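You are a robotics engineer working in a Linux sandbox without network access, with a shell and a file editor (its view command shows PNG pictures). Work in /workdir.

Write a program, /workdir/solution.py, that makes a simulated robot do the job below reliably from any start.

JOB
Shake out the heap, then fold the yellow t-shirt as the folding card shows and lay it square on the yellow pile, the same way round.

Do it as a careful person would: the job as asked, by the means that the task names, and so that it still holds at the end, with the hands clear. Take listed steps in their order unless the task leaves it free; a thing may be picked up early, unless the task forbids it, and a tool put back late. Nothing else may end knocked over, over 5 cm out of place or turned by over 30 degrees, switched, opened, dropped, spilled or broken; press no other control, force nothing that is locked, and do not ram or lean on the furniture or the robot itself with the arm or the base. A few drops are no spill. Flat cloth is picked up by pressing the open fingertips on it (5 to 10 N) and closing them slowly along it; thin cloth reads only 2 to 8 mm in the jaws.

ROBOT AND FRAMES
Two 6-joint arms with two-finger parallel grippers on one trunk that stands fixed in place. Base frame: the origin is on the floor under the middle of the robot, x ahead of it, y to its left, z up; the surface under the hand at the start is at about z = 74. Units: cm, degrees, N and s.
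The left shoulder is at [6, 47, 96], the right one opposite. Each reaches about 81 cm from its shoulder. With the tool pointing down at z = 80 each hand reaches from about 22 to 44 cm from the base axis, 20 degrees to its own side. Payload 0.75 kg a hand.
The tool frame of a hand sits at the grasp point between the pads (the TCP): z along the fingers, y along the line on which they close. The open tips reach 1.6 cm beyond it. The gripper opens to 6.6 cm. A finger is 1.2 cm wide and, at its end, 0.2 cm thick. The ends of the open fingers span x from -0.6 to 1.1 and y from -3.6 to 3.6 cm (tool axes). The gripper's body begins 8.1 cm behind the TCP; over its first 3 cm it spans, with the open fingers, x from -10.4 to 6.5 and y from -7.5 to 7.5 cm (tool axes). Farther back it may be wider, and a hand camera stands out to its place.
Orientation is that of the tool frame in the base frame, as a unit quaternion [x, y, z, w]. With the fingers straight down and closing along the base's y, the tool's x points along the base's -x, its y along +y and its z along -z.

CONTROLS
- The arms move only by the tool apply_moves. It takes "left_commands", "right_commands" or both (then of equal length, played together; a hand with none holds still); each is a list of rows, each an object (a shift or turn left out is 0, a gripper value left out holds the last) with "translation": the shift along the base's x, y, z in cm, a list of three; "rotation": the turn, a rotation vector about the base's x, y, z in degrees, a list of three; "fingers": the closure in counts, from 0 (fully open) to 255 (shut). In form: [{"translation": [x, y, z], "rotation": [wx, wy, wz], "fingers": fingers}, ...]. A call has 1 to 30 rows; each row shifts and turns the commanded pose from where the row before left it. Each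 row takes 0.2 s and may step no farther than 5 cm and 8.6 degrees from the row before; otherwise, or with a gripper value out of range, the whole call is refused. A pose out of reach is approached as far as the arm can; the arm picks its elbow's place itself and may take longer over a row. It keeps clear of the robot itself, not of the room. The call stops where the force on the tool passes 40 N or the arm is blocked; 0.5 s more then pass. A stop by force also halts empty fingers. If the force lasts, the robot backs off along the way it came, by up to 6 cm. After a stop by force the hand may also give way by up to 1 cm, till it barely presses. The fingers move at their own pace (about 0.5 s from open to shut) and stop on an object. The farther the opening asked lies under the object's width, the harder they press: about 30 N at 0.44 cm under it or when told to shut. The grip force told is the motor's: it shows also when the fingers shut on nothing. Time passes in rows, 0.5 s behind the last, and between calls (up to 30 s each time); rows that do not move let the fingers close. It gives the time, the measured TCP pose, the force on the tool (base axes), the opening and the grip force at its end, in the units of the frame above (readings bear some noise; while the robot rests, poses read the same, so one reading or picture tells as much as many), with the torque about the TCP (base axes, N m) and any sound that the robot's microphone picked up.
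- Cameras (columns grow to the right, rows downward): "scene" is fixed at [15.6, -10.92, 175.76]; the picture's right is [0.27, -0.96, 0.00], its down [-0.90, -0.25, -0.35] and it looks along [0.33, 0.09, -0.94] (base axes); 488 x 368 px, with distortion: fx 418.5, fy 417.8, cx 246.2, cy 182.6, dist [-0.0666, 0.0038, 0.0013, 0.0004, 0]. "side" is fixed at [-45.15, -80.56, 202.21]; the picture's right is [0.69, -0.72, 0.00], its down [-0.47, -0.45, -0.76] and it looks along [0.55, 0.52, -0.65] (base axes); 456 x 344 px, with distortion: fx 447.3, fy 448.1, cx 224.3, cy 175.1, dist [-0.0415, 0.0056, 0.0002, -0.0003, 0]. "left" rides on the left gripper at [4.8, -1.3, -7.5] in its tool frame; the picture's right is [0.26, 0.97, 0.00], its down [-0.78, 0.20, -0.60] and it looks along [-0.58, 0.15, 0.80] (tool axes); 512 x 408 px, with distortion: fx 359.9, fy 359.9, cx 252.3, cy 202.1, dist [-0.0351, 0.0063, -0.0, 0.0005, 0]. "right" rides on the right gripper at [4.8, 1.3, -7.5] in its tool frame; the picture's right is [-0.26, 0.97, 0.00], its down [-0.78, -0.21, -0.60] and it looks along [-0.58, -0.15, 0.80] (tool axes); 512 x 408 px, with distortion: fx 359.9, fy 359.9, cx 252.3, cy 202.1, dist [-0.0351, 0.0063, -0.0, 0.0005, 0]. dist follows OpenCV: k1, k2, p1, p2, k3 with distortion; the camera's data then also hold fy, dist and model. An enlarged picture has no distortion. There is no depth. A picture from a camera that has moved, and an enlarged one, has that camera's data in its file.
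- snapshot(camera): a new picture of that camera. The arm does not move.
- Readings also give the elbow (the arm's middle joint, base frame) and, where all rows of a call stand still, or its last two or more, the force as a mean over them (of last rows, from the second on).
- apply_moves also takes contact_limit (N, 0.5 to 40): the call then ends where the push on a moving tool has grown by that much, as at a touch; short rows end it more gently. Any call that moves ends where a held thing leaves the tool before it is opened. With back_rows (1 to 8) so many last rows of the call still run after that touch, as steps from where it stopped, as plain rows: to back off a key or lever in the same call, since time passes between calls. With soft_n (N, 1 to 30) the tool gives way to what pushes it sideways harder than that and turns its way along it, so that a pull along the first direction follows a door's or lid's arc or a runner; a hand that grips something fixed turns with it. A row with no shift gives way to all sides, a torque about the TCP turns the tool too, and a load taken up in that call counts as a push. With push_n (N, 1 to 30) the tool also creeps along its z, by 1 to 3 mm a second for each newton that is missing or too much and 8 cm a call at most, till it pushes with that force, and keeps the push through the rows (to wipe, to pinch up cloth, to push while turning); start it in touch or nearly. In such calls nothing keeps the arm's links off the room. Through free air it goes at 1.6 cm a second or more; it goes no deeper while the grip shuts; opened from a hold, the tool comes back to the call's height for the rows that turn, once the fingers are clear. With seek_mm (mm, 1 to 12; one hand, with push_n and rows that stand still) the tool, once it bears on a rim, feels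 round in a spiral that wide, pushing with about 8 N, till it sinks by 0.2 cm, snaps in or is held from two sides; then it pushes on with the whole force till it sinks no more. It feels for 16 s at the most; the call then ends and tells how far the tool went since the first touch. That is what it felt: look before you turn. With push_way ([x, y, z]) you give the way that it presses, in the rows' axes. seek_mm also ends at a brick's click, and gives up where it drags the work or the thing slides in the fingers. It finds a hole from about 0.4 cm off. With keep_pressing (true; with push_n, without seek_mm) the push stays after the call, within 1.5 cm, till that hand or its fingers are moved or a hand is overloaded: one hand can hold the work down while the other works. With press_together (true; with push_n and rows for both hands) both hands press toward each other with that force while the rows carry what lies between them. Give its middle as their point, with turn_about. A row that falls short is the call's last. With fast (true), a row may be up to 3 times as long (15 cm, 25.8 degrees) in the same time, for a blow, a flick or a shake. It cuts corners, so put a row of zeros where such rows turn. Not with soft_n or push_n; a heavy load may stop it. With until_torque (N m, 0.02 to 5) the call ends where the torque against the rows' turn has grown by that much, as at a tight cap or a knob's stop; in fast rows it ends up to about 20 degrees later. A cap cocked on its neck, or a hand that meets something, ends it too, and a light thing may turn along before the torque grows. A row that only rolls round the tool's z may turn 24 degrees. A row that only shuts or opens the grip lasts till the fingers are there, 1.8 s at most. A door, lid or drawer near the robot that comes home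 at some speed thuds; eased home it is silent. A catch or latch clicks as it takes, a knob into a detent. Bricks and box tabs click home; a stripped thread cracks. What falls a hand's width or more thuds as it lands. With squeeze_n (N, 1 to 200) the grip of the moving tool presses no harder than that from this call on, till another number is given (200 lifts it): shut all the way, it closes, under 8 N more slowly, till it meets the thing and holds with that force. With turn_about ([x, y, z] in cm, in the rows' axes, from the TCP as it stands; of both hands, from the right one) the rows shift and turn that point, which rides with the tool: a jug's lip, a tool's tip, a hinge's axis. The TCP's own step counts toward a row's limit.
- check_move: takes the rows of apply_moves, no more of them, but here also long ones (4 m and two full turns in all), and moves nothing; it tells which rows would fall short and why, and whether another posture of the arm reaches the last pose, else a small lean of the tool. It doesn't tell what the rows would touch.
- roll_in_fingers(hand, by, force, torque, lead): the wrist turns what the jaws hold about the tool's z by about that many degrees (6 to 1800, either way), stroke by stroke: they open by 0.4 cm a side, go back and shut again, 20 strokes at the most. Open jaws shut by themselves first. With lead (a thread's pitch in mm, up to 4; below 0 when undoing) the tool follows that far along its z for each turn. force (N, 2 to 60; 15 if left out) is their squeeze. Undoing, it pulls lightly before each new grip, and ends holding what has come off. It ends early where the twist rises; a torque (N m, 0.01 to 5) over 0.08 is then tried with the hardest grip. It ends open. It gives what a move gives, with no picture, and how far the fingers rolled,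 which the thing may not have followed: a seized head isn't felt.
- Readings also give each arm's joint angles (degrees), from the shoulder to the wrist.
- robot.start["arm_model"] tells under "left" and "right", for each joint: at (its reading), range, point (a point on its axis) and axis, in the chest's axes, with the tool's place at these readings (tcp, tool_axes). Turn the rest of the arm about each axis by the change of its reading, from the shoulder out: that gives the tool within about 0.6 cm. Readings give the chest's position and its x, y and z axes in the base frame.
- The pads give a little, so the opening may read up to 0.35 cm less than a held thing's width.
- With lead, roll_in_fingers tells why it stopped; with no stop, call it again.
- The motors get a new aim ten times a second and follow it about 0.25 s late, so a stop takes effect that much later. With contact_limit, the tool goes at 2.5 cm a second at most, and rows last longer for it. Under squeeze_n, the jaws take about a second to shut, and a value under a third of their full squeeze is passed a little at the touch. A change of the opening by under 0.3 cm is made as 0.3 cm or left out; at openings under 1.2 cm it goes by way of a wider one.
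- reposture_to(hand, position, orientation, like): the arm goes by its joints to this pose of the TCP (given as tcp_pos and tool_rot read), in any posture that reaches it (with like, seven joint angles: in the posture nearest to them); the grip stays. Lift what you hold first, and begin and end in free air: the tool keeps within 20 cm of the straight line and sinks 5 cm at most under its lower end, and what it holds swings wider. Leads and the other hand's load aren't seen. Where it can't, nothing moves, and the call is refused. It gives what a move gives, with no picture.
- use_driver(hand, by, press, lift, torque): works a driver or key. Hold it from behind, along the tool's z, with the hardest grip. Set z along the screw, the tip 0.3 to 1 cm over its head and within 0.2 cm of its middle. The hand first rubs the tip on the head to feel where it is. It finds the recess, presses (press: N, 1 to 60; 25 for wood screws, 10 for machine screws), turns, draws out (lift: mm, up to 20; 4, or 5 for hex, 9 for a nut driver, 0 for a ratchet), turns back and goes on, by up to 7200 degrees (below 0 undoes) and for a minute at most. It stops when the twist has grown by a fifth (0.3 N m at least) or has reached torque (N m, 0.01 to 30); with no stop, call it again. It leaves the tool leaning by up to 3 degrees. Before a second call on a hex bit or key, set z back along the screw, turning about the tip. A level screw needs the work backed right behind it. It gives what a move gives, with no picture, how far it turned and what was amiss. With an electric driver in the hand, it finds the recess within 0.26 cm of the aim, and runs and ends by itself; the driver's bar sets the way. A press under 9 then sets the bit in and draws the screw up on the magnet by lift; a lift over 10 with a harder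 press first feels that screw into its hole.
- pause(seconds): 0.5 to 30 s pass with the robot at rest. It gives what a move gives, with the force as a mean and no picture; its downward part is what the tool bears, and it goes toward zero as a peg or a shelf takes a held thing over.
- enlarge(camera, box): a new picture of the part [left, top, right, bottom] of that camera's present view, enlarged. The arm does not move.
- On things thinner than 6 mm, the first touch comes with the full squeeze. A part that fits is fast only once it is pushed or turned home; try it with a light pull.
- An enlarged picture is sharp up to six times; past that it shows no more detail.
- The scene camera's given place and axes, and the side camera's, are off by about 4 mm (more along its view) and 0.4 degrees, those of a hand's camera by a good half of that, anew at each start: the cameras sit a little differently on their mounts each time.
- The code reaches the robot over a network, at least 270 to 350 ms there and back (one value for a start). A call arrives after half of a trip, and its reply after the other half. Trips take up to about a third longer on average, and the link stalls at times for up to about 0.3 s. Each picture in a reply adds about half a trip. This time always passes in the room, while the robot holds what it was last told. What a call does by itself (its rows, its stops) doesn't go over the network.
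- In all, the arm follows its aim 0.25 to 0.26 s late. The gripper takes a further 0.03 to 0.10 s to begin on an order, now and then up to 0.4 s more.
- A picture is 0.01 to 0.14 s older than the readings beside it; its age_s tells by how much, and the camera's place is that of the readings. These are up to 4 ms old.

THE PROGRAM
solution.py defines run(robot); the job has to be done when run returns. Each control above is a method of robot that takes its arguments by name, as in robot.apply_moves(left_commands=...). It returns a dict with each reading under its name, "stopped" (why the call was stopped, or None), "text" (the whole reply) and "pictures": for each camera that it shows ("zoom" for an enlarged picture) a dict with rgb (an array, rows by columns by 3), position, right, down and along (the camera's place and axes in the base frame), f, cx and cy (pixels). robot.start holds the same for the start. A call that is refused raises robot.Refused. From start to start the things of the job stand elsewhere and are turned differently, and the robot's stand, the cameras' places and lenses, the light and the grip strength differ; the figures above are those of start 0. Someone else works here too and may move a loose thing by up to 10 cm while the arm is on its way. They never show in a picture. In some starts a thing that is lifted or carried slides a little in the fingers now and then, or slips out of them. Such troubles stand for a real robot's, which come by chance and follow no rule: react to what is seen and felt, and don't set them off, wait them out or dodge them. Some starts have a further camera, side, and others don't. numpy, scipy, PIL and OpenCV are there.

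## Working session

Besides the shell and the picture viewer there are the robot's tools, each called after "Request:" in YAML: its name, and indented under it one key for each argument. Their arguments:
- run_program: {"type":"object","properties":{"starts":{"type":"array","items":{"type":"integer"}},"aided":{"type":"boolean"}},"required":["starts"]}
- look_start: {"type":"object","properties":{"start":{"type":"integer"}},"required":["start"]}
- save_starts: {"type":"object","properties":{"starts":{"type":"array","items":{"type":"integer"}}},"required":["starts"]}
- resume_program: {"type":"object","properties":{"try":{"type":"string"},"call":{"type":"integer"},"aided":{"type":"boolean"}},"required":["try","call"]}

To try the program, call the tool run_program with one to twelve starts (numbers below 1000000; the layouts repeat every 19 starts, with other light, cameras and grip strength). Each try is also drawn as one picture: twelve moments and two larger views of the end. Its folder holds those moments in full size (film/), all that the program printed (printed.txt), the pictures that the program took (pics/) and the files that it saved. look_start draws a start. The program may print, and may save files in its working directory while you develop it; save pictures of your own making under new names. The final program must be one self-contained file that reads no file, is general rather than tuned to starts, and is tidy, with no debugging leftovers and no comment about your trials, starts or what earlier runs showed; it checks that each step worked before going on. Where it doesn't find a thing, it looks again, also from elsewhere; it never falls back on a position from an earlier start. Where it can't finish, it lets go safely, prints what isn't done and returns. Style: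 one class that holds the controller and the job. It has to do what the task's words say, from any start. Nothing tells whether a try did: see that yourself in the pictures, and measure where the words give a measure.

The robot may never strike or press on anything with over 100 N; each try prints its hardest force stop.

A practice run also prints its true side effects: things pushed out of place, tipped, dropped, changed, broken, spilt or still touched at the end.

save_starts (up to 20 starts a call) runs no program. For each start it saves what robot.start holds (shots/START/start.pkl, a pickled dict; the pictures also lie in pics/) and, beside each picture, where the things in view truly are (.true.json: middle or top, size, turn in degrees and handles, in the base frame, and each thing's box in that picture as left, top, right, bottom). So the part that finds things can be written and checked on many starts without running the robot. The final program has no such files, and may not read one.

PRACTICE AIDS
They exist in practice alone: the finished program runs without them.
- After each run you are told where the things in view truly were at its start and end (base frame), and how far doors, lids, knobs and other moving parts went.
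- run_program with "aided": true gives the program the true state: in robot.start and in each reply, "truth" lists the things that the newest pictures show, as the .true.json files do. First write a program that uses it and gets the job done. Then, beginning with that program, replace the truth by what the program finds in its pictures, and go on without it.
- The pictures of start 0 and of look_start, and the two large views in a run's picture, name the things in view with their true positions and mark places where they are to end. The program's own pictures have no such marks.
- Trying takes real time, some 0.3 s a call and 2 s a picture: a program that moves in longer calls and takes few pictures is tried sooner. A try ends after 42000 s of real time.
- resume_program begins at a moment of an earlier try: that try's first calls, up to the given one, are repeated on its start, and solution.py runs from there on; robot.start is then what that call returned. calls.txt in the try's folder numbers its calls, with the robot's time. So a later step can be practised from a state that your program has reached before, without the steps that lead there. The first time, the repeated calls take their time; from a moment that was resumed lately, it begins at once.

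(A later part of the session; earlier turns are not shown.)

View /workdir/tmp/a.png

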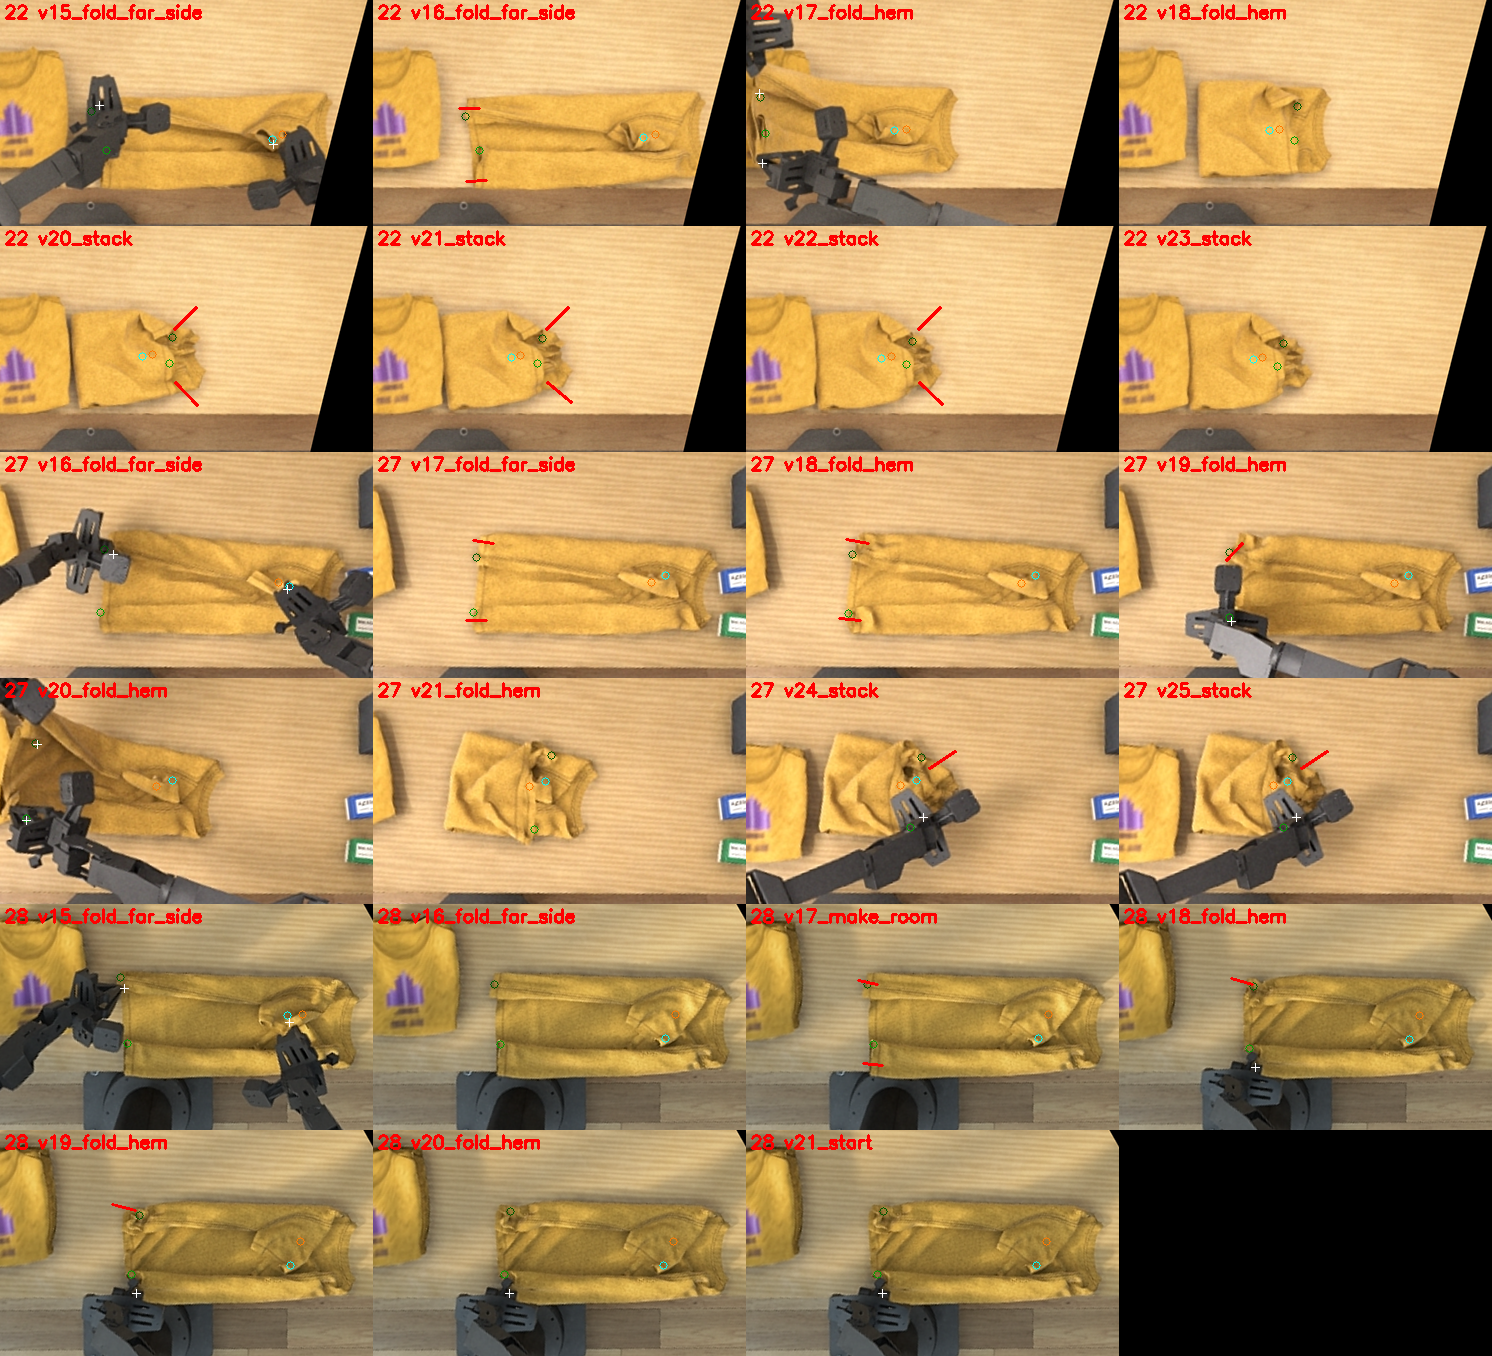

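```bash
cd /workdir; cat src/a_base.py
```

```text
"""Shake out a t-shirt, fold it as the card shows and lay it square on its pile.

Lengths are in cm and angles in degrees. A hand's pose is six numbers: the place
of its fingertips, the lean of its fingers (a vector in the table's plane) and
its twist (the bearing of the side that faces away from its camera).
"""
from contextlib import suppress
from functools import partial
from itertools import islice, product
from types import SimpleNamespace

import cv2
import numpy as np
from scipy import ndimage
from scipy.spatial import cKDTree
from scipy.spatial.transform import Rotation
from scipy.stats import siegelslopes

HANDS = ('left', 'right')
TABLE = 74.0
UP, RISE = np.eye(3)[2], np.eye(6)[2]
ROBOT_FRONT, DECK_EDGE = 19.4, (18.0, 82.0)
SHOULDER = {'left': np.array([6.0, 47.0, 96.0]), 'right': np.array([6.0, -47.0, 96.0])}
PARKED = {'left': (20, 62, 104), 'right': (20, -66, 104)}
UPPER_ARM, FOREARM, HAND, FINGERTIP = 30.6, 30.0, 21.6, 1.6
FULL_OPENING, PLAIN_SPEED = 6.6, 4.5
FINGERS_DOWN = Rotation.from_quat([0, 1, 0, 0])
LEANS = np.array(sorted(np.arange(-60, 130.5, 0.5), key=abs))

# Likely errors: five joints of each arm, then the scene camera's place and direction.
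ERROR_SIZES = np.r_[np.radians([1.5, 1.0, 1.0, 3.5, 2.0] * 2), [0.4] * 3, np.radians([0.4] * 3)]

# The flat shirt, as (across, toward the collar) from the middle between its sleeve tips.
HALF_OUTLINE = np.array([(0, 10.6), (5.8, 12.5), (14.7, 8.8), (21, 5), (26, 0),
                         (21, -7.8), (17, -7), (17, -35), (0, -35)])
OUTLINE = np.vstack([HALF_OUTLINE, HALF_OUTLINE[-2::-1] * (-1, 1)])
SLEEVE_TIP, HEM_CORNER, MID_SHOULDER = HALF_OUTLINE[4], HALF_OUTLINE[7], np.array([12, 9.9])

# A folded shirt, as (across, toward the collar) from its middle.
FOLDED_HALF = np.array([10.1, 12.2])
PRINT_BELOW_MIDDLE = 3.1
PILE_TOP = TABLE + 4.1

# Pictures are redrawn as top views on this grid.
PIXELS, FAR_LEFT, GRID_SHAPE = 5, np.array([90.0, 65.0]), (400, 680)


def expect(condition, complaint):
    if not condition:
        raise RuntimeError(complaint)


def norm(v):
    return np.linalg.norm(v, axis=-1)


def unit(v):
    return np.asarray(v, float) / np.maximum(norm(v), 1e-9)[..., None]


def heading(angle):
    return np.stack([np.cos(np.radians(angle)), np.sin(np.radians(angle))], -1)


def bearing(v):
    return np.degrees(np.arctan2(v[1], v[0]))


def wrap(angle, period=360):
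    return (angle + period / 2) % period - period / 2


def at(point, z):
    return np.array([point[0], point[1], z], float)


def axes(angle):
    """Rows: a shirt's across and collar directions, when its collar points along angle."""
    return np.array([heading(angle + 90), heading(angle)])


def place(local, frame):
    """From a shirt's own coordinates to the table's; frame is (x, y, collar bearing)."""
    return frame[:2] + np.asarray(local) @ axes(frame[2])


def local(points, frame):
    return (np.asarray(points)[..., :2] - frame[:2]) @ axes(frame[2]).T


# ---------------------------------------------------------------- arm geometry

def swing(lean):
    lean = np.asarray(lean, float)
    return Rotation.from_rotvec(np.stack([lean[..., 1], -lean[..., 0], 0 * lean[..., 0]], -1), degrees=True)


def lean_of(direction):
    return unit(direction[:2]) * np.degrees(np.arctan2(norm(direction[:2]), -direction[2]))


def orientation(pose):
    return swing(pose[3:5]) * Rotation.from_euler('z', pose[5], degrees=True) * FINGERS_DOWN


def outward(hand, point):
    return bearing(np.asarray(point)[:2] - SHOULDER[hand][:2])


def limbs(hand, tip, direction):
    """The wrist as seen from the shoulder, and the forearm's direction."""
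    wrist = tip - HAND * direction - SHOULDER[hand]
    span = norm(wrist)
    bend = np.arccos(np.clip((FOREARM ** 2 + span ** 2 - UPPER_ARM ** 2) / (2 * FOREARM * span), -1, 1))
    pitch = (np.arctan2(wrist[..., 2], norm(wrist[..., :2])) - bend)[..., None]
    return wrist, np.concatenate([unit(wrist[..., :2]) * np.cos(pitch), np.sin(pitch)], -1)


def arm_can(hand, tip, leans, stretch=57.5):
    """For each lean: the arm reaches tip, and its wrist stays bent downward."""
    direction = swing(leans).apply(-UP)
    wrist, forearm = limbs(hand, tip, direction)
    straight = (direction * forearm).sum(-1)
    downward = (np.cross(forearm, direction) * np.cross(UP, wrist)).sum(-1) > 0
    return ((norm(wrist) <= stretch) & (norm(wrist[..., :2]) > 14) & downward
            & (straight < np.cos(np.radians(15))) & (straight > -0.4))


def wrist_turn(hand, pose):
    """The angle of an arm's last joint."""
    rotation, roughly = orientation(pose), pose[5] - outward(hand, pose)
    direction = rotation.apply(UP)
    x, y, _ = rotation.inv().apply(np.cross(limbs(hand, pose[:3], direction)[1], direction))
    return roughly + wrap(bearing((y, -x)) - roughly)


def within_reach(hand, pose):
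    """The nearest pose that the arm can take: leaning first, and only then falling short."""
    pose = np.array(pose, float)
    for _ in range(200):
        away = pose[:3] - SHOULDER[hand]
        leans = pose[3:5] + LEANS[:, None] * unit(away[:2])
        for stretch in (57.5, 58.2, 58.8):
            possible = arm_can(hand, pose[:3], leans, stretch)
            if possible.any():
                pose[3:5] = leans[possible.argmax()]
                turn = wrist_turn(hand, pose)
                pose[5] += np.clip(turn, -168, 168) - turn
                return pose
        pose[:2] -= 0.25 * unit(away[:2]) * np.sign(norm(away) - 45)
    return pose


def bulk(hand, pose):
    """Balls that enclose a gripper and its forearm: their middles and radii."""
    rotation = orientation(pose)
    wrist, forearm = limbs(hand, pose[:3], rotation.apply(UP))
    gripper = pose[:3] + rotation.apply([(0, 0, -11), (0, 0, -16), (-8, 0, -11.5)])
    middles = np.vstack([gripper, SHOULDER[hand] + wrist - np.array([[0], [8], [16]]) * forearm])
    return middles, np.array([6.3, 6.3, 3.2, 5, 4.5, 4.5])


def off_deck(pose):
    """How far a gripper stays from the deck that carries the arms."""
    parts = pose[:3] + orientation(pose).apply([(-8, 0, -11.5), (5, 0, -9.5), (0, 5, -11.2), (0, -5, -11.2), (0, 0, -18)])
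    return (norm(np.maximum(parts[:, ::2] - DECK_EDGE, 0)) - (3.2, 2, 3.2, 3.2, 5)).min()


def clearance(one, other):
    return (norm(one[0][:, None] - other[0]) - one[1][:, None] - other[1]).min()


def kept_apart(poses):
    """Poses for both hands, with the grippers leaning away from each other as far as is needed."""
    poses = {hand: within_reach(hand, pose) for hand, pose in poses.items()}
    for _ in range(20):
        left, right = (bulk(hand, poses[hand]) for hand in HANDS)
        if clearance(left, right) > 1.2:
            break
        apart = unit((left[0][0] - right[0][0])[:2]) + (0, 1)
        for hand, sign in zip(HANDS, (-1, 1)):
            leaned = within_reach(hand, poses[hand] + np.r_[0, 0, 0, 2 * sign * apart, 0])
            if off_deck(leaned) > 1:
                poses[hand] = leaned
    return poses


def resampled(route, where, marks=None):
    marks = np.linspace(0, 1, len(route)) if marks is None else marks
    return np.stack([np.interp(where, marks, column) for column in np.transpose(route)], -1)


def arc(start, end, height):
    """Poses from start to end along half an ellipse."""
    angle = np.linspace(0, np.pi, 13)[1:, None]
    return start + (end - start) * (1 - np.cos(angle)) / 2 + np.sin(angle) * height * RISE


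def trailing(length, height, friction=0.7):
    """How far behind a hand the end of a cloth lies, when the hand draws it over the table at that height."""
    middle = length + friction * height
    lying = middle - np.sqrt(middle ** 2 - length ** 2 + height ** 2)
    tension = friction * lying + 1e-6
    return lying + tension * np.arcsinh((length - lying) / tension)


def error_terms(hand, tip, direction, camera):
    """How errors of the arms' joints and of the camera's mount shift a hand in the picture, and turn it."""
    wrist, forearm = limbs(hand, tip, direction)
    level = unit(np.cross(UP, wrist))
    joint_axes = np.array([UP, level, level, forearm, unit(np.cross(forearm, direction))])
    pivots = SHOULDER[hand] + np.array([0 * UP, 0 * UP, wrist - FOREARM * forearm, wrist, wrist])
    own = slice(5 * HANDS.index(hand), 5 * HANDS.index(hand) + 5)
    shift, turn = np.zeros((2, 3, len(ERROR_SIZES)))
    shift[:, own], turn[:, own] = np.cross(joint_axes, tip - pivots).T, joint_axes.T
    ray = tip - camera
    shift[:, 10:] = np.hstack([np.eye(3), np.cross(np.eye(3), ray).T])
    return shift[:2] - np.outer(ray[:2] / ray[2], shift[2]), turn


def fit_errors(terms, measured):
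    """The most plausible errors that explain the measurements; stray ones count for little."""
    terms, measured = np.array(terms) * ERROR_SIZES / 0.12, np.array(measured) / 0.12
    weight = np.ones(len(measured))
    for _ in range(10):
        errors = np.linalg.solve(terms.T * weight @ terms + np.eye(len(ERROR_SIZES)), terms.T * weight @ measured)
        weight = 1 / (1 + ((terms @ errors - measured) / 2) ** 2)
    return errors * ERROR_SIZES


# ---------------------------------------------------------------- pictures

def to_cell(points):
    return ((FAR_LEFT - np.asarray(points)[..., :2]) * PIXELS)[..., ::-1]


def from_cell(cells):
    return FAR_LEFT - np.asarray(cells)[..., ::-1] / PIXELS


GRID = from_cell(np.stack(np.meshgrid(np.arange(GRID_SHAPE[1]), np.arange(GRID_SHAPE[0])), -1))


def sample(image, points):
    cells = np.moveaxis(to_cell(points)[..., ::-1], -1, 0)
    return ndimage.map_coordinates(image.astype(np.float32), cells.reshape(2, -1), order=1).reshape(cells.shape[1:])


def disc(radius):
    size = 2 * round(radius * PIXELS) + 1
    return cv2.getStructuringElement(cv2.MORPH_ELLIPSE, (size, size))


def grow(mask, radius):
    return cv2.dilate(mask.astype(np.uint8), disc(radius)) > 0


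def shrink(mask, radius):
    return cv2.erode(mask.astype(np.uint8), disc(radius)) > 0


def depth_in(mask):
    """Distance from the mask's border: positive inside it, negative outside."""
    inside, outside = (cv2.distanceTransform(m.astype(np.uint8), cv2.DIST_L2, 5) for m in (mask, ~mask))
    return (inside - outside - np.where(mask, 0.5, -0.5)) / PIXELS


def largest(mask):
    labels, count = ndimage.label(mask)
    return labels == 1 + np.bincount(labels.ravel())[1:].argmax() if count else mask


def border(mask):
    return mask & ~ndimage.binary_erosion(mask)


def normals(mask, points):
    """The ways out of a mask at points on its border."""
    down, right = np.gradient(ndimage.gaussian_filter(depth_in(mask), 0.8 * PIXELS))
    return unit(np.stack([sample(down, points), sample(right, points)], -1))


def cloth_in(view):
    return ndimage.binary_fill_holes(view.yellow | grow(view.purple, 0.6) & grow(view.yellow, 6))


def project(picture, points):
    offset = np.asarray(points, float) - picture['position']
    x, y = (offset @ picture[axis] / (offset @ picture['along']) for axis in ('right', 'down'))
    if picture.get('dist') is not None:
        k1, k2, p1, p2, k3 = picture['dist']
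        r2 = x * x + y * y
        gain = 1 + k1 * r2 + k2 * r2 ** 2 + k3 * r2 ** 3
        x, y = (x * gain + 2 * p1 * x * y + p2 * (r2 + 2 * x * x),
                y * gain + p1 * (r2 + 2 * y * y) + 2 * p2 * x * y)
    return np.stack([picture['f'] * x + picture['cx'], picture.get('fy', picture['f']) * y + picture['cy']], -1)


def wood_tint(green, tint, seen):
    """The table's tint at each brightness: it fades where sunlight nearly blinds the camera."""
    even = ndimage.maximum_filter(green, 7) - ndimage.minimum_filter(green, 7) < 0.13 * green
    plain = seen & even & (green > 60)
    counts = np.histogram2d(green[plain], tint[plain], [np.arange(0, 261, 4), np.arange(0.1, 0.581, 0.01)])[0]
    counts = ndimage.gaussian_filter(counts, (0.7, 1.2))
    first, commonest = np.unravel_index(counts.argmax(), counts.shape)
    ridge = np.zeros(len(counts))
    for levels in (range(first, len(counts)), range(first, -1, -1)):
        index = commonest
        for level in levels:
            lowest = max(index - 4, 0)
            near = counts[level, lowest:index + 4]
            if near.max() > 4:
                index = lowest + near.argmax()
            ridge[level] = 0.105 + 0.01 * index
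    return np.interp(green, np.arange(2, 260, 4), ndimage.gaussian_filter1d(ridge, 1))


def top_view(picture, z=TABLE + 0.4):
    """The picture as seen from straight above at height z, sorted by colour."""
    points = np.dstack([GRID, np.full(GRID_SHAPE, z)])
    pixels = project(picture, points).astype(np.float32)
    ahead = unit(points - picture['position']) @ picture['along'] > 0.6
    seen = ahead & ((pixels > 1) & (pixels < np.array(picture['rgb'].shape[1::-1]) - 2)).all(-1)
    rgb = cv2.remap(picture['rgb'], pixels[..., 0], pixels[..., 1], cv2.INTER_LINEAR, borderMode=cv2.BORDER_REPLICATE)
    red, green, blue = np.moveaxis(cv2.GaussianBlur(rgb.astype(np.float32), (0, 0), 0.9) + 2, -1, 0)
    tint = np.log(green / blue)
    excess = tint - wood_tint(green, tint, seen)
    white = max(np.percentile(green[seen], 99.9), 215)
    warm = seen & (red > 0.97 * green)
    yellow = warm & (green > 30) & (excess > np.clip(0.0033 * (white - green), 0.035, 0.19))
    wood = warm & ~yellow & (green > 45) & (excess > -0.13) & (tint > 0.14)
    purple = seen & (tint < -0.12) & (red > 1.1 * green)
    return SimpleNamespace(rgb=rgb, green=green, seen=seen, yellow=yellow, wood=wood, purple=purple)


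def find_fingertips(picture, tip, rotation):
    """Where an enlarged picture shows the end of the shut fingers, at the height of tip."""
    red, _, blue = np.moveaxis(cv2.GaussianBlur(picture['rgb'].astype(np.float32), (0, 0), 1.5) + 2, -1, 0)
    warmth, background = np.log(red / blue), np.percentile(red, 70)
    darkest = red <= np.percentile(red, 5)
    grey = (abs(warmth - np.median(warmth[darkest]) - 0.05) < 0.3) & (red < 0.72 * background)
    pixels = np.argwhere(largest(ndimage.binary_opening(grey, iterations=2)))[:, ::-1]
    if len(pixels) < 200:
        return None
    origin, behind, beside = project(picture, [tip, tip - rotation.apply(UP), tip + rotation.apply([1, 0, 0])])
    basis = np.array([origin - behind, beside - origin])
    along, across = np.linalg.solve(basis.T, (pixels - origin).T)
    end = np.sort(along)[-10]
    across = across[abs(along - end + 0.5) < 0.08]
    if len(across) < 5 or not 1.05 < np.ptp(across) < 2.0:
        return None
    u, v = origin + np.array([end, (across.min() + across.max()) / 2 + 0.1]) @ basis
    ray = (np.array(picture['along']) + np.array(picture['right']) * (u - picture['cx']) / picture['f']
           + np.array(picture['down']) * (v - picture['cy']) / picture['f'])
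    found = picture['position'] + ray * (tip[2] - picture['position'][2]) / ray[2]
    return found[:2] if norm(found - tip) < 4.5 else None


def find_front_edge(view):
    """The table's front edge, as its distance from the robot and the bearing of its normal.

    It is the clearest straight change of colour between the robot and the cloth.
    """
    red, green, blue = np.moveaxis(np.log(view.rgb + 4.0), -1, 0)
    cloth = largest(shrink(view.yellow, 1))
    angles, distances, along = np.arange(-54.0, 55.0), np.arange(16, 48, 0.25), np.arange(-50.0, 50.0)
    lines = np.array([distances[:, None, None] * heading(a) + along[:, None] * heading(a + 90) for a in angles])
    wood = sample(view.wood & shrink(view.seen, 1.5) & ~grow(cloth, 2), lines)[:, 8:] > 0.5
    change = 0
    for shade, step in ((green, 0.3), (red - green, 0.05), (green - blue, 0.2)):
        values = sample(shade, lines)
        change += (np.clip((values[:, 6:-2] - values[:, 2:-6]) / step, -1, 1) * wood).sum(-1) ** 2
    distances = distances[4:-4]
    possible = (distances > ROBOT_FRONT) & (distances < (GRID[cloth] @ heading(angles).T).min(0, initial=40)[:, None])
    score = change * distances * possible * (change == ndimage.maximum_filter(change, (5, 9)))
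    row, column = np.unravel_index(score.argmax(), score.shape)
    return distances[column], angles[row]


def find_folded(view, near=None):
    """The frame of the folded shirt whose print shows in a view at its height, or None."""
    cloth = ndimage.binary_fill_holes(view.yellow | view.purple)
    evidence = ndimage.gaussian_filter(cloth.astype(np.float32) - (~cloth & view.wood), 1.5)
    steps = np.linspace(-1, 1, 13)[:, None]
    sides = [(steps * (0, 8) + (9.8 * sign, 0), (sign, 0)) for sign in (1, -1)]
    sides += [(steps * (7.5, 0) + (0, 11.6 * sign - 0.3), (0, sign)) for sign in (1, -1)]
    rim, away = np.vstack([p for p, _ in sides]), np.repeat([d for _, d in sides], len(steps), 0)
    offsets = np.linspace(0.3, 2.1, 7)[:, None, None] * away
    labels, count = ndimage.label(view.purple & cloth)
    best, best_score = None, 0.45
    for label in range(1, count + 1):
        spot = GRID[labels == label]
        if not 18 < len(spot) / PIXELS ** 2 < 42 or (near is not None and norm(spot.mean(0) - near[:2]) > 20):
            continue
        frames = np.array([np.r_[spot.mean(0) + PRINT_BELOW_MIDDLE * heading(a), a] for a in np.arange(-180, 180, 0.5)])
        contrast = sample(evidence, np.array([[place(rim - offsets, f), place(rim + offsets, f)] for f in frames]))
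        score = ndimage.gaussian_filter1d((contrast[:, 0] - contrast[:, 1]).mean((1, 2)) / 2, 3, mode='wrap')
        if score.max() > best_score:
            best, best_score = frames[score.argmax()], score.max()
    return best


def register(points, outline, frame, hold_turn=0.0):
    """Fit a frame so that the points lie on the outline. Returns it and the points' distances."""
    tree, frame = cKDTree(outline), np.array(frame, float)
    for scale in np.geomspace(4, 0.7, 60):
        own = local(points, frame)
        distance, nearest = tree.query(own)
        weight = 1 / (1 + (distance / scale) ** 2)
        weight /= weight.sum()
        here, there = own - weight @ own, outline[nearest] - weight @ outline[nearest]
        turn = np.arctan2(weight @ (here[:, 0] * there[:, 1] - here[:, 1] * there[:, 0]),
                          weight @ (here * there).sum(-1) + hold_turn)
        middle = place(weight @ own, frame)
        frame[2] += np.degrees(turn)
        frame[:2] = middle - (weight @ outline[nearest]) @ axes(frame[2])
    return frame, distance


def match(view, outline, outward_ways, guess):
    """The frame near a guess in which a view has cloth just inside an outline and table just outside it."""
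    cloth, table = (ndimage.gaussian_filter(mask.astype(np.float32), 1.2) for mask in (view.yellow, view.wood))
    shifts = np.stack(np.meshgrid(np.arange(-3, 3.1, 0.3), np.arange(-7, 7.1, 0.3)), -1).reshape(-1, 2)
    best, best_score = guess, 0.25 * len(outline)
    for turn in np.arange(-8, 8.1, 2):
        frame = guess + (0, 0, turn)
        inside, outside = (place(outline + side * outward_ways, frame) + shifts[:, None] for side in (-0.5, 0.5))
        score = (sample(cloth, inside) * sample(table, outside)).sum(-1)
        if score.max() > best_score:
            best, best_score = frame + np.r_[shifts[score.argmax()], 0], score.max()
    return best


def traced(corners, step=0.2):
    """Points all along the line through some corners."""
    return np.vstack([np.linspace(a, b, int(norm(b - a) / step) + 1, endpoint=False) for a, b in zip(corners, corners[1:])])


def furthest(points, direction):
    """The corner of a set of points that lies furthest in a direction."""
    reach = points @ unit(direction)
    return points[reach > reach.max() - 0.25].mean(0)


def find_sleeve(shirt):
    """A sleeve that lies flat: its tip, its side of the shirt and the collar's bearing; or None."""
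    depth, tips, angles = depth_in(shirt), GRID[border(shirt)][::3], np.arange(0, 360, 4.0)
    shape = traced(np.vstack([HALF_OUTLINE[1:7], (17, -13)]), 1.0)[3:] - SLEEVE_TIP
    best, least = None, 0.49
    for side in (1, -1):
        turns = np.array([axes(angle) * [[side], [1]] for angle in angles])
        misfit = np.minimum(abs(sample(depth, tips[:, None, None] + shape @ turns)), 2.5).mean(-1)
        misfit += sample(depth, tips[:, None] + (-8, 1) @ turns) < 2
        if misfit.min() < least:
            tip, turn = np.unravel_index(misfit.argmin(), misfit.shape)
            corner = furthest(GRID[shirt & (norm(GRID - tips[tip]) < 4)], turns[turn, 0])
            best, least = SimpleNamespace(tip=corner, side=side, collar=angles[turn]), misfit.min()
    return best


def loose_corner(shirt):
    """A sleeve's tip, or else the far corner of the part that sticks out furthest from the body of the cloth."""
    sleeve = find_sleeve(shirt)
    if sleeve:
        return sleeve.tip
    radius = min(5.0, 0.8 * depth_in(shirt).max())
    body = largest(grow(shrink(shirt, radius), radius))
    length = -depth_in(body) * shirt
    end = GRID.reshape(-1, 2)[length.argmax()]
    part = shirt & (length > 0.4 * length.max()) & (norm(GRID - end) < 9)
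    return furthest(GRID[part], unit(end - GRID[body].mean(0)) + (0.9, 0))


def free_corner(shirt):
    """The corner that lies free when the shirt is draped from two others."""
    sleeve = find_sleeve(shirt)
    return sleeve.tip if sleeve else furthest(GRID[shirt], heading(35))


def half_spans(frame):
    """How far a folded shirt reaches from its middle along the table's x and y."""
    return FOLDED_HALF @ abs(axes(frame[2]))


def after_push(frame, way, length, turn):
    """Where a folded shirt gets to if it is pushed along the bearing way while it turns steadily."""
    return frame + np.r_[length * heading(way + turn / 2), turn]


def pile_distance(one, other):
    return norm(one[:2] - other[:2]) + 0.12 * abs(wrap(one[2] - other[2]))
```

```bash
cd /workdir; sed -n 1,420p src/b_job.py
```

```text
class ShirtFolder:
    """The controller and the job."""

    def __init__(self, robot):
        self.robot, self.state = robot, robot.start
        self.scene = robot.start['pictures']['scene']
        self.errors = np.zeros(len(ERROR_SIZES))
        self.aim, self.sent, self.held = {}, {}, set()
        self.view = self.shirt = self.rim = self.free = self.edge = self.right_limit = None
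        self.frame = self.pile = None
        self.pile_top, self.pile_was = PILE_TOP, []
        for hand in HANDS:
            self.resync(hand)

    # ------------------------------------------------------------ moving

    def call(self, control, **arguments):
        reply = getattr(self.robot, control)(**arguments)
        if 'left_tcp_pos' in reply:
            self.state = reply
        return reply

    def reading(self, hand):
        rotation = Rotation.from_quat(self.state[hand + '_tool_rot'])
        direction = rotation.apply(UP)
        tip, lean = self.state[hand + '_tcp_pos'] + FINGERTIP * direction, lean_of(direction)
        twist = bearing((swing(lean).inv() * rotation).apply([-1, 0, 0]))
        return np.r_[tip, lean, outward(hand, tip) + wrap(twist - outward(hand, tip))]

    def width(self, hand):
        return self.state[hand + '_gripper_width']

    def error(self, hand, pose):
        """What a pose that the motors read lacks, to be the pose that the scene camera sees."""
        direction = swing(pose[3:5]).apply(-UP)
        shift, turn = error_terms(hand, pose[:3], direction, self.scene['position'])
        turned = Rotation.from_rotvec(turn @ self.errors).apply(direction)
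        return np.r_[shift @ self.errors, 0, lean_of(turned) - pose[3:5], 0]

    def where(self, hand):
        return self.reading(hand) + self.error(hand, self.reading(hand))

    def for_motors(self, hand, pose):
        return within_reach(hand, pose - self.error(hand, within_reach(hand, pose)))

    def resync(self, hand):
        self.sent[hand], self.aim[hand] = self.reading(hand), self.where(hand)

    def lag(self, hand):
        """How far the soft arm trails its command."""
        return np.r_[np.clip(self.sent[hand] - self.reading(hand), -2.2, 2.2)[:3], 0, 0, 0]

    def gap(self):
        return norm((self.where('left') - self.where('right'))[:3])

    def raised(self, hands, height):
        return {hand: self.aim[hand] + height * RISE for hand in hands}

    def carrying(self, hand, point, lean=(0, 0), twist=None):
        """A pose at point, twisted as asked or as now, as far as that is easy on the wrist."""
        twist = self.aim[hand][5] if twist is None else twist
        return np.r_[point, lean, np.clip(twist, outward(hand, point) - 150, outward(hand, point) + 150)]

    def rows(self, leg, hands, speed):
        """Rows for one leg: it may name poses for hands, an opening and a least number of rows."""
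        routes = {hand: np.vstack([self.aim[hand], leg.get(hand, self.aim[hand])]) for hand in hands}
        count = max(len(route) + int(norm(np.diff(route * (3, 3, 3, 1, 1, 1), axis=0)).sum() / 6)
                    for route in routes.values())
        paths = {hand: np.array([self.sent[hand]] + [self.for_motors(hand, pose) if hand in leg else self.sent[hand]
                                                     for pose in resampled(route, np.linspace(0, 1, count)[1:])])
                 for hand, route in routes.items()}
        steps = np.diff(list(paths.values()), axis=1)
        turns = (norm(steps[..., 3:5]) + abs(steps[..., 5])) / (21 if speed > PLAIN_SPEED else 7.5)
        effort = np.r_[0, np.cumsum(np.maximum(norm(steps[..., :3]) / speed, turns).max(0) + 1e-6)]
        marks = np.linspace(0, effort[-1], 1 + max(int(np.ceil(effort[-1])), leg.get('rows', 1)))
        rows = {}
        for hand in hands:
            poses = resampled(paths[hand], marks, effort)
            turned = Rotation.concatenate([orientation(pose) for pose in poses])
            shifts = np.diff(poses[:, :3] - FINGERTIP * turned.apply(UP), axis=0)
            rotations = (turned[1:] * turned[:-1].inv()).as_rotvec(degrees=True)
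            rows[hand] = [{'translation': shift.tolist(), 'rotation': rotation.tolist()}
                          for shift, rotation in zip(shifts, rotations)]
            if 'opening' in leg:
                opening = leg['opening'][hand] if isinstance(leg['opening'], dict) else leg['opening']
                rows[hand][0]['fingers'] = round(255 * (1 - opening / FULL_OPENING))
            self.aim[hand], self.sent[hand] = routes[hand][-1], poses[-1]
        return rows

    def move(self, *legs, speed=PLAIN_SPEED, leeway=4.5, **options):
        """Play legs one after another; speed is in cm a row. Raises if stopped or if a grip is lost."""
        hands = [hand for hand in HANDS if any(hand in leg for leg in legs)]
        parts = [self.rows(leg, hands, leg.get('speed', speed)) for leg in legs]
        rows = {hand + '_commands': [row for part in parts for row in part[hand]] for hand in hands}
        if max(leg.get('speed', speed) for leg in legs) > PLAIN_SPEED:
            options['fast'] = True
        for first in range(0, len(rows[hands[0] + '_commands']), 30):
            self.call('apply_moves', **{name: some[first:first + 30] for name, some in rows.items()}, **options)
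            if self.state['stopped']:
                break
        astray = [hand for hand in hands if norm((self.sent[hand] - self.reading(hand))[:3]) > leeway]
        for hand in hands if self.state['stopped'] else astray:
            self.resync(hand)
        emptied = {hand for hand in self.held if self.width(hand) < 0.02}
        self.held -= emptied
        expect(not emptied, 'the shirt slipped from the fingers')
        expect(not self.state['stopped'], f"a move was stopped ({self.state['stopped']})")
        expect(not astray, 'a hand did not get where it was sent')

    def follow(self, stages, **options):
        """Take both hands through a list of poses for the two."""
        self.move({hand: [poses[hand] for poses in stages] for hand in HANDS}, **options)

    def park(self, *hands):
        hands = hands or HANDS
        self.move({hand: self.aim[hand] + max(88 - self.aim[hand][2], 0) * RISE for hand in hands},
                  {hand: np.r_[PARKED[hand], 0, 0, outward(hand, PARKED[hand])] for hand in hands}, speed=12, leeway=15)
        for hand in hands:
            if norm(self.lag(hand)) > 1.3:
                self.resync(hand)

    def press(self, force, down, *legs):
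        """Press the fingertips down from the given poses, and keep them pressed through the legs."""
        self.move(down, {'rows': 4}, *legs, push_n=force, push_way=[0, 0, -1], squeeze_n=60)
        for hand in down:
            self.sent[hand][2] = self.aim[hand][2] = self.reading(hand)[2] - 0.6

    def let_go(self, *hands):
        """Open the hands, draw them back along their fingers and take them out of the view."""
        self.held -= set(hands)
        back = {hand: self.aim[hand] + np.r_[swing(self.aim[hand][3:5]).apply(5.5 * UP), 0, 0, 0] for hand in hands}
        self.move({'opening': 3.2, 'rows': 2}, back, {hand: pose + 4 * RISE for hand, pose in back.items()}, speed=3)
        self.park(*hands)

    def smooth_and_let_go(self):
        """Open the fingers along the table, which undoes their pinch, and take the hands away."""
        self.held.clear()
        self.press(3, {hand: self.aim[hand] + self.lag(hand) - 0.5 * RISE for hand in HANDS}, {'opening': 4.5})
        self.let_go(*HANDS)

    def shake(self, *hands):
        down, up = self.raised(hands, -12), self.raised(hands, 0)
        self.move(down, {}, up, {}, down, {}, up, {}, speed=14)

    # ------------------------------------------------------------ looking

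    def snapshot(self, camera):
        return self.call('snapshot', camera=camera)['pictures'][camera]

    def look(self):
        """Find the pile, the shirt, and the part of the shirt's rim that shows against the table."""
        self.scene = self.snapshot('scene')
        self.view = view = top_view(self.scene)
        if 'left' not in self.held:
            pile = find_folded(top_view(self.scene, self.pile_top), self.pile)
            self.pile = self.pile if pile is None else pile
        cloth = cloth_in(view) & (GRID[..., 0] > ROBOT_FRONT)
        dark = view.green < 0.6 * ndimage.maximum_filter(view.green, 5 * PIXELS)
        hidden = grow(shrink(~cloth & (dark | ~view.wood), 0.4), 1.2)
        for z in (TABLE, self.pile_top) if self.pile is not None else ():
            camera = np.array(self.scene['position'])
            spots = camera[:2] + (GRID - camera[:2]) * (camera[2] - z) / (camera[2] - TABLE)
            cover = (abs(local(spots, self.pile)) < FOLDED_HALF + 0.8).all(-1)
            cloth, hidden = cloth & ~cover, hidden | grow(cover, 0.6)
        self.shirt = grow(largest(shrink(cloth, 0.6)), 1.0) & cloth
        self.rim = GRID[border(self.shirt) & ~hidden]

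    def find_shirt(self):
        for _ in range(3):
            self.look()
            if self.shirt.sum() > 100 * PIXELS ** 2:
                return
        raise RuntimeError('the shirt is not to be seen')

    def survey(self):
        """Find the pile and the free part of the table, and learn where the hands truly are."""
        self.park()
        self.find_shirt()
        if self.pile is None:
            raise RuntimeError('the yellow pile is not to be seen')
        self.edge, turn = find_front_edge(self.view)
        if abs(turn) > 15:
            raise RuntimeError('the table does not lie in reach of both hands')
        self.free = self.view.wood | self.view.yellow | self.view.purple
        self.right_limit = self.find_right_limit()
        self.calibrate()
        if not sample(self.view.seen, [(self.edge + 8, self.right_limit - 4), (50, self.right_limit - 4)]).all():
            for y in (-25, -40, -55):
                self.move({'right': np.r_[24, y, 102, -15, 0, 0], 'opening': 0}, {}, speed=10)
                self.free |= self.view_from_hand('right').wood & ~shrink(self.view.seen, 1)
            self.right_limit = self.find_right_limit()
            self.park('right')

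    def view_from_hand(self, hand):
        picture, pose = dict(self.snapshot(hand)), self.reading(hand)
        error = self.error(hand, pose)
        turn = orientation(pose + error) * orientation(pose).inv()
        picture['position'] = pose[:3] + error[:3] + turn.apply(picture['position'] - pose[:3])
        for axis in ('right', 'down', 'along'):
            picture[axis] = turn.apply(picture[axis])
        return top_view(picture)

    def obstacles(self):
        return GRID[grow(shrink(~self.free, 1.0), 1.0) & (GRID[..., 0] > self.edge + 4)]

    def find_right_limit(self):
        x, y = self.obstacles().T
        return y[(x < 54) & (y < min(-10, GRID[self.shirt][:, 1].min() - 2))].max(initial=-65)

    def far_limit(self, right, left):
        """Where the free table ends, ahead of the robot, between two values of y."""
        x, y = self.obstacles().T
        return x[(x > 52) & (y > right) & (y < left)].min(initial=90)

    def pile_side(self):
        return self.pile[1] - half_spans(self.pile)[1] - 0.7

    def showing_poses(self, hand):
        """Varied poses in which the scene camera sees the fingertips from the side, over the table."""
        random, camera = np.random.default_rng(0), np.array(self.scene['position'])
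        side = 1 if hand == 'left' else -1
        low, high = np.array([33, -15, 88]), np.array([min(52, self.far_limit(-20, 30) - 12), 32, 92])
        backdrop = shrink(ndimage.binary_fill_holes(self.free) & (GRID[..., 0] > self.edge), 3)
        for _ in range(6000):
            tip = random.uniform(low, high) * (1, side, 1)
            lean = random.uniform(15, 55) * heading(random.uniform(0, 360))
            pose = np.r_[tip, lean, outward(hand, tip) + random.uniform(-50, 50)]
            sight = orientation(pose).inv().apply(unit(camera - tip))
            if (abs(sight[1]) > 0.7 and -0.6 < sight[0] < 0.2 and arm_can(hand, tip, lean[None])[0]
                    and sample(backdrop, camera + (tip - camera) * (camera[2] - TABLE) / (camera[2] - tip[2])) > 0.5):
                yield pose

    def calibrate(self):
        """Fit the arms' errors to where the scene camera sees the fingertips."""
        terms, measured = [], []
        for hand in HANDS:
            wanted = len(measured) + 2 * 11
            for pose in islice(self.showing_poses(hand), 25):
                self.move({hand: pose, 'opening': 0}, {}, speed=10)
                tip, rotation = self.reading(hand)[:3], orientation(self.reading(hand))
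                pixels = project(self.scene, tip + 6 * np.array([(1, 0, 0), (-1, 0, 0), (0, 1, 0), (0, -1, 0)]))
                box = np.clip([pixels.min(0), pixels.max(0)], 0, self.scene['rgb'].shape[1::-1]).astype(int)
                picture = self.call('enlarge', camera='scene', box=box.ravel().tolist())['pictures']['zoom']
                seen = find_fingertips(picture, tip, rotation)
                if seen is not None:
                    terms.extend(error_terms(hand, tip, rotation.apply(UP), self.scene['position'])[0])
                    measured.extend(seen - tip[:2])
                if len(measured) == wanted:
                    break
            self.park(hand)
        if measured:
            self.errors = fit_errors(terms, measured)
        for hand in HANDS:
            self.aim[hand] = self.sent[hand] + self.error(hand, self.sent[hand])

    # ------------------------------------------------------------ gripping cloth

    def grip(self, hand, cost, pose, opening, sweep=(0, 0)):
        return SimpleNamespace(cost=cost, pose=pose, bulk=bulk(hand, pose), opening=opening, sweep=np.r_[sweep, 0, 0, 0, 0])

    def corner_grips(self, hand, corner, deeper=0.0, opening=3.5):
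        """Pinches near a corner, with both fingertips level on the cloth."""
        depth, leans = depth_in(self.shirt) - deeper, np.arange(-10, 47, 2.0)
        spots = GRID[(norm(GRID - corner) < 5.5 + 2 * deeper) & (depth >= 1.2) & (GRID[..., 0] > self.edge + 1.2)][::2]
        error = self.error(hand, within_reach(hand, np.r_[corner, TABLE, 0, 0, 0]))[:3]
        for turn in np.arange(-96, 101, 8.0):
            twist = outward(hand, corner) + turn
            jaw = heading(twist + 90) * opening / 2
            fit = spots[np.minimum(sample(depth, spots + jaw), sample(depth, spots - jaw)) >= 0.6]
            tips = np.column_stack([fit, np.full(len(fit), TABLE)])
            cost = norm(fit - corner)[:, None] + 0.02 * abs(leans) + 0.003 * abs(turn)
            cost[~arm_can(hand, tips[:, None] - error, leans[:, None] * heading(twist), 58.2)] = np.inf
            if np.isfinite(cost).any():
                spot, lean = np.unravel_index(cost.argmin(), cost.shape)
                pose = np.r_[tips[spot], leans[lean] * heading(twist), twist]
                if off_deck(pose) > 1:
                    yield self.grip(hand, cost.min(), pose, opening)

    def edge_grips(self, hand, spot, outer, opening, tilt, leeway=(-30, 30), most_turn=115, sweeps=True):
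        """Pinches in which one finger stays on a spot, while the other comes from the bearing outer.

        That one is lower by tilt, runs along the table and sweeps the cloth's edge up against the first.
        """
        tip, leans = at(spot, TABLE), np.arange(-26, 47, 2.0)
        true_tip = tip - self.error(hand, within_reach(hand, np.r_[tip, 0, 0, 0]))[:3]
        for turn in np.arange(-most_turn, most_turn + 1, 3.0):
            twist = outward(hand, spot) + turn
            askew = wrap(twist + 90 - outer, 180)
            way = heading(outer + askew)
            vectors = leans[:, None] * heading(twist) - tilt * way
            cost = (leans / 30) ** 2 + 0.001 * abs(turn) + (askew / 25) ** 2
            possible = np.flatnonzero(arm_can(hand, true_tip, vectors, 58.2) & (leeway[0] <= askew <= leeway[1])
                                      & arm_can(hand, true_tip + at(way * opening / 2, 0), vectors, 58.4))
            for index in possible[cost[possible].argsort()][::3]:
                pose = np.r_[tip, vectors[index], twist]
                if min(off_deck(pose), off_deck(pose + np.r_[way * opening / 2, 0, 0, 0, 0])) > 1:
                    yield self.grip(hand, cost[index], pose, opening, way * sweeps)

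    def choose(self, options):
        """The best of the free hands' grips that keep the arms apart, or None."""
        hands = [hand for hand in options if hand not in self.held]
        holding = [bulk(hand, self.aim[hand]) for hand in self.held]
        for grips in sorted(product(*(options[hand] for hand in hands)), key=lambda some: sum(grip.cost for grip in some)):
            arms = holding + [grip.bulk for grip in grips]
            if len(arms) < 2 or clearance(*arms) > 0.5:
                return dict(zip(hands, grips))
        return None

    def pinch(self, grips, force, thickness):
        """Press the open fingertips on the cloth and close them along it."""
        def above(height):
            return {hand: grip.pose + grip.opening / 2 * grip.sweep + height * RISE for hand, grip in grips.items()}

        def stroke(share):
            return {'opening': {hand: max(grip.opening * (1 - share), 1.3) * (share < 1) for hand, grip in grips.items()},
                    **{hand: down[hand] - (min(share + 0.2, 1) * grip.opening / 2 + 0.08 * force) * grip.sweep
                       for hand, grip in grips.items()}}

        self.move({**above(12), 'opening': {hand: grip.opening for hand, grip in grips.items()}, 'speed': 12}, {},
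                  {**above(1.8 + thickness), 'speed': 3.5})
        down = {hand: self.aim[hand] + self.lag(hand) - 1.4 * RISE for hand in grips}
        shares = (0.2, 0.45, 0.7, 1) if any(grip.sweep.any() for grip in grips.values()) else ()
        self.press(force, down, *map(stroke, shares), {'opening': 0})

    def take(self, options, force=7, thickness=0.3, least=0.15):
        """Pinch the cloth till the fingers read the least width; after a miss, look again and reach further in."""
        for deeper in (0, 0.4, 0.8, 1.2):
            grips = self.choose(options(deeper))
            expect(grips, 'a part of the shirt is out of reach')
            self.pinch(grips, force, thickness)
            self.held |= {hand for hand in grips if least < self.width(hand) < 2.2}
            missed = [hand for hand in grips if hand not in self.held]
            if not missed:
                return
            self.let_go(*missed)
            self.find_shirt()
        raise RuntimeError('the fingers did not catch the cloth')

    def take_corner(self, hand, find):
        """Take the corner that a function finds in the shirt's outline."""
        self.take(lambda deeper: {hand: self.corner_grips(hand, find(self.shirt), deeper)}, force=6)

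    # ------------------------------------------------------------ shaking out

    def shake_out(self):
        """Go from corner to corner until the hands hold one side of the shirt, and spread it out by that."""
        self.take_loose_corner()
        for _ in range(4):
            self.hang_and_trail()
            self.take_corner('left', lambda shirt: furthest(GRID[shirt], (-0.2, 1)))
            self.hang_and_drape()
            sleeve = find_sleeve(self.shirt)
            self.take_corner('right', free_corner)
            if sleeve and sleeve.side > 0 and abs(wrap(sleeve.collar + 48)) < 25:
                self.spread_out()
                return
            self.move({'left': self.carrying('left', at(self.aim['left'][:2] + (6, 0), TABLE + 2))})
            self.let_go('left')
        raise RuntimeError('the shirt did not come to lie open')

    def take_loose_corner(self):
        """Take a corner of the heap with the right hand; the left one fetches it if it is too far for that."""
        self.find_shirt()
        corner = loose_corner(self.shirt)
        if any(norm(grip.pose[:2] - corner) < 3.3 for grip in self.corner_grips('right', corner)):
            self.take_corner('right', loose_corner)
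            return
        self.take_corner('left', loose_corner)
        self.lay_aside()
        self.find_shirt()
        self.take_corner('right', lambda shirt: furthest(GRID[shirt], (0, 1)))

    def lay_aside(self):
        """Lay what is held on the free part of the table, with the held part to the left, and let go."""
        hands, x = sorted(self.held), max(38, self.edge + 12)
        places = {'left': -6, 'right': -24} if len(hands) == 2 else {hands[0]: -14}

        def over(z, onward=0):
            return {hand: self.carrying(hand, (x, places[hand] + onward, z)) for hand in hands}

        self.move({**self.raised(hands, 8), 'speed': 4}, over(115, 19), over(115), over(94),
                  {**over(TABLE + 2, min(self.pile_side() - 5, 3) - max(places.values())), 'speed': 4}, speed=7)
        self.let_go(*hands)

    def hang_and_trail(self):
        """Shake the shirt by one corner, then trail it over the table so that its lowest corner lies free."""
        x, first = max(40, self.edge + 14), min(self.pile_side() - 4, 10)
        last = max(first - 50, self.right_limit + 3)
        self.move({**self.raised(['right'], 8), 'speed': 4}, {'right': self.carrying('right', (41, -15, 142))}, speed=10)
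        self.shake('right')
        self.move({'right': self.carrying('right', (x, first, 132)), 'speed': 7}, {},
                  {'right': self.carrying('right', (x, first, 125))},
                  {'right': self.carrying('right', (x, last, TABLE + 65 - first + last))})
        self.find_shirt()

    def hang_and_drape(self):
        """Shake the shirt by two opposite corners and drape it so that a third lies free."""
        gap = np.clip(self.gap() + 6, 30, 49.5)
        y = min(self.pile_side() - 3, max(8, self.right_limit + 55))

        def both(x, z, slack=0):
            return {'left': self.carrying('left', (x, y, z)), 'right': self.carrying('right', (x, y - gap + slack, z))}

        self.move({**self.raised(['left'], 6), 'speed': 3}, both(44, 100), both(46, 124), speed=8)
        self.shake(*HANDS)
        self.move(both(min(62, self.far_limit(y - gap + 10, y + 5) - 4), 109), both(self.edge + 4, 90),
                  both(self.edge + 3, TABLE + 3, 2))
        self.let_go('right')
        self.find_shirt()

    def stretched(self, left, right, gap):
        """Poses at two points, with the right one shifted along y so that they are gap apart."""
        left, right = within_reach('left', np.r_[left, 0, 0, 0])[:3], np.array(right, float)
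        right[1] = left[1] - np.sqrt(max(gap ** 2 - (right - left)[0] ** 2 - (right - left)[2] ** 2, 400))
        return {'left': self.carrying('left', left), 'right': self.carrying('right', right)}

    def choose_frame(self):
        """Decide where the flat shirt is to lie: between the things on the table, with its collar to the right."""
```

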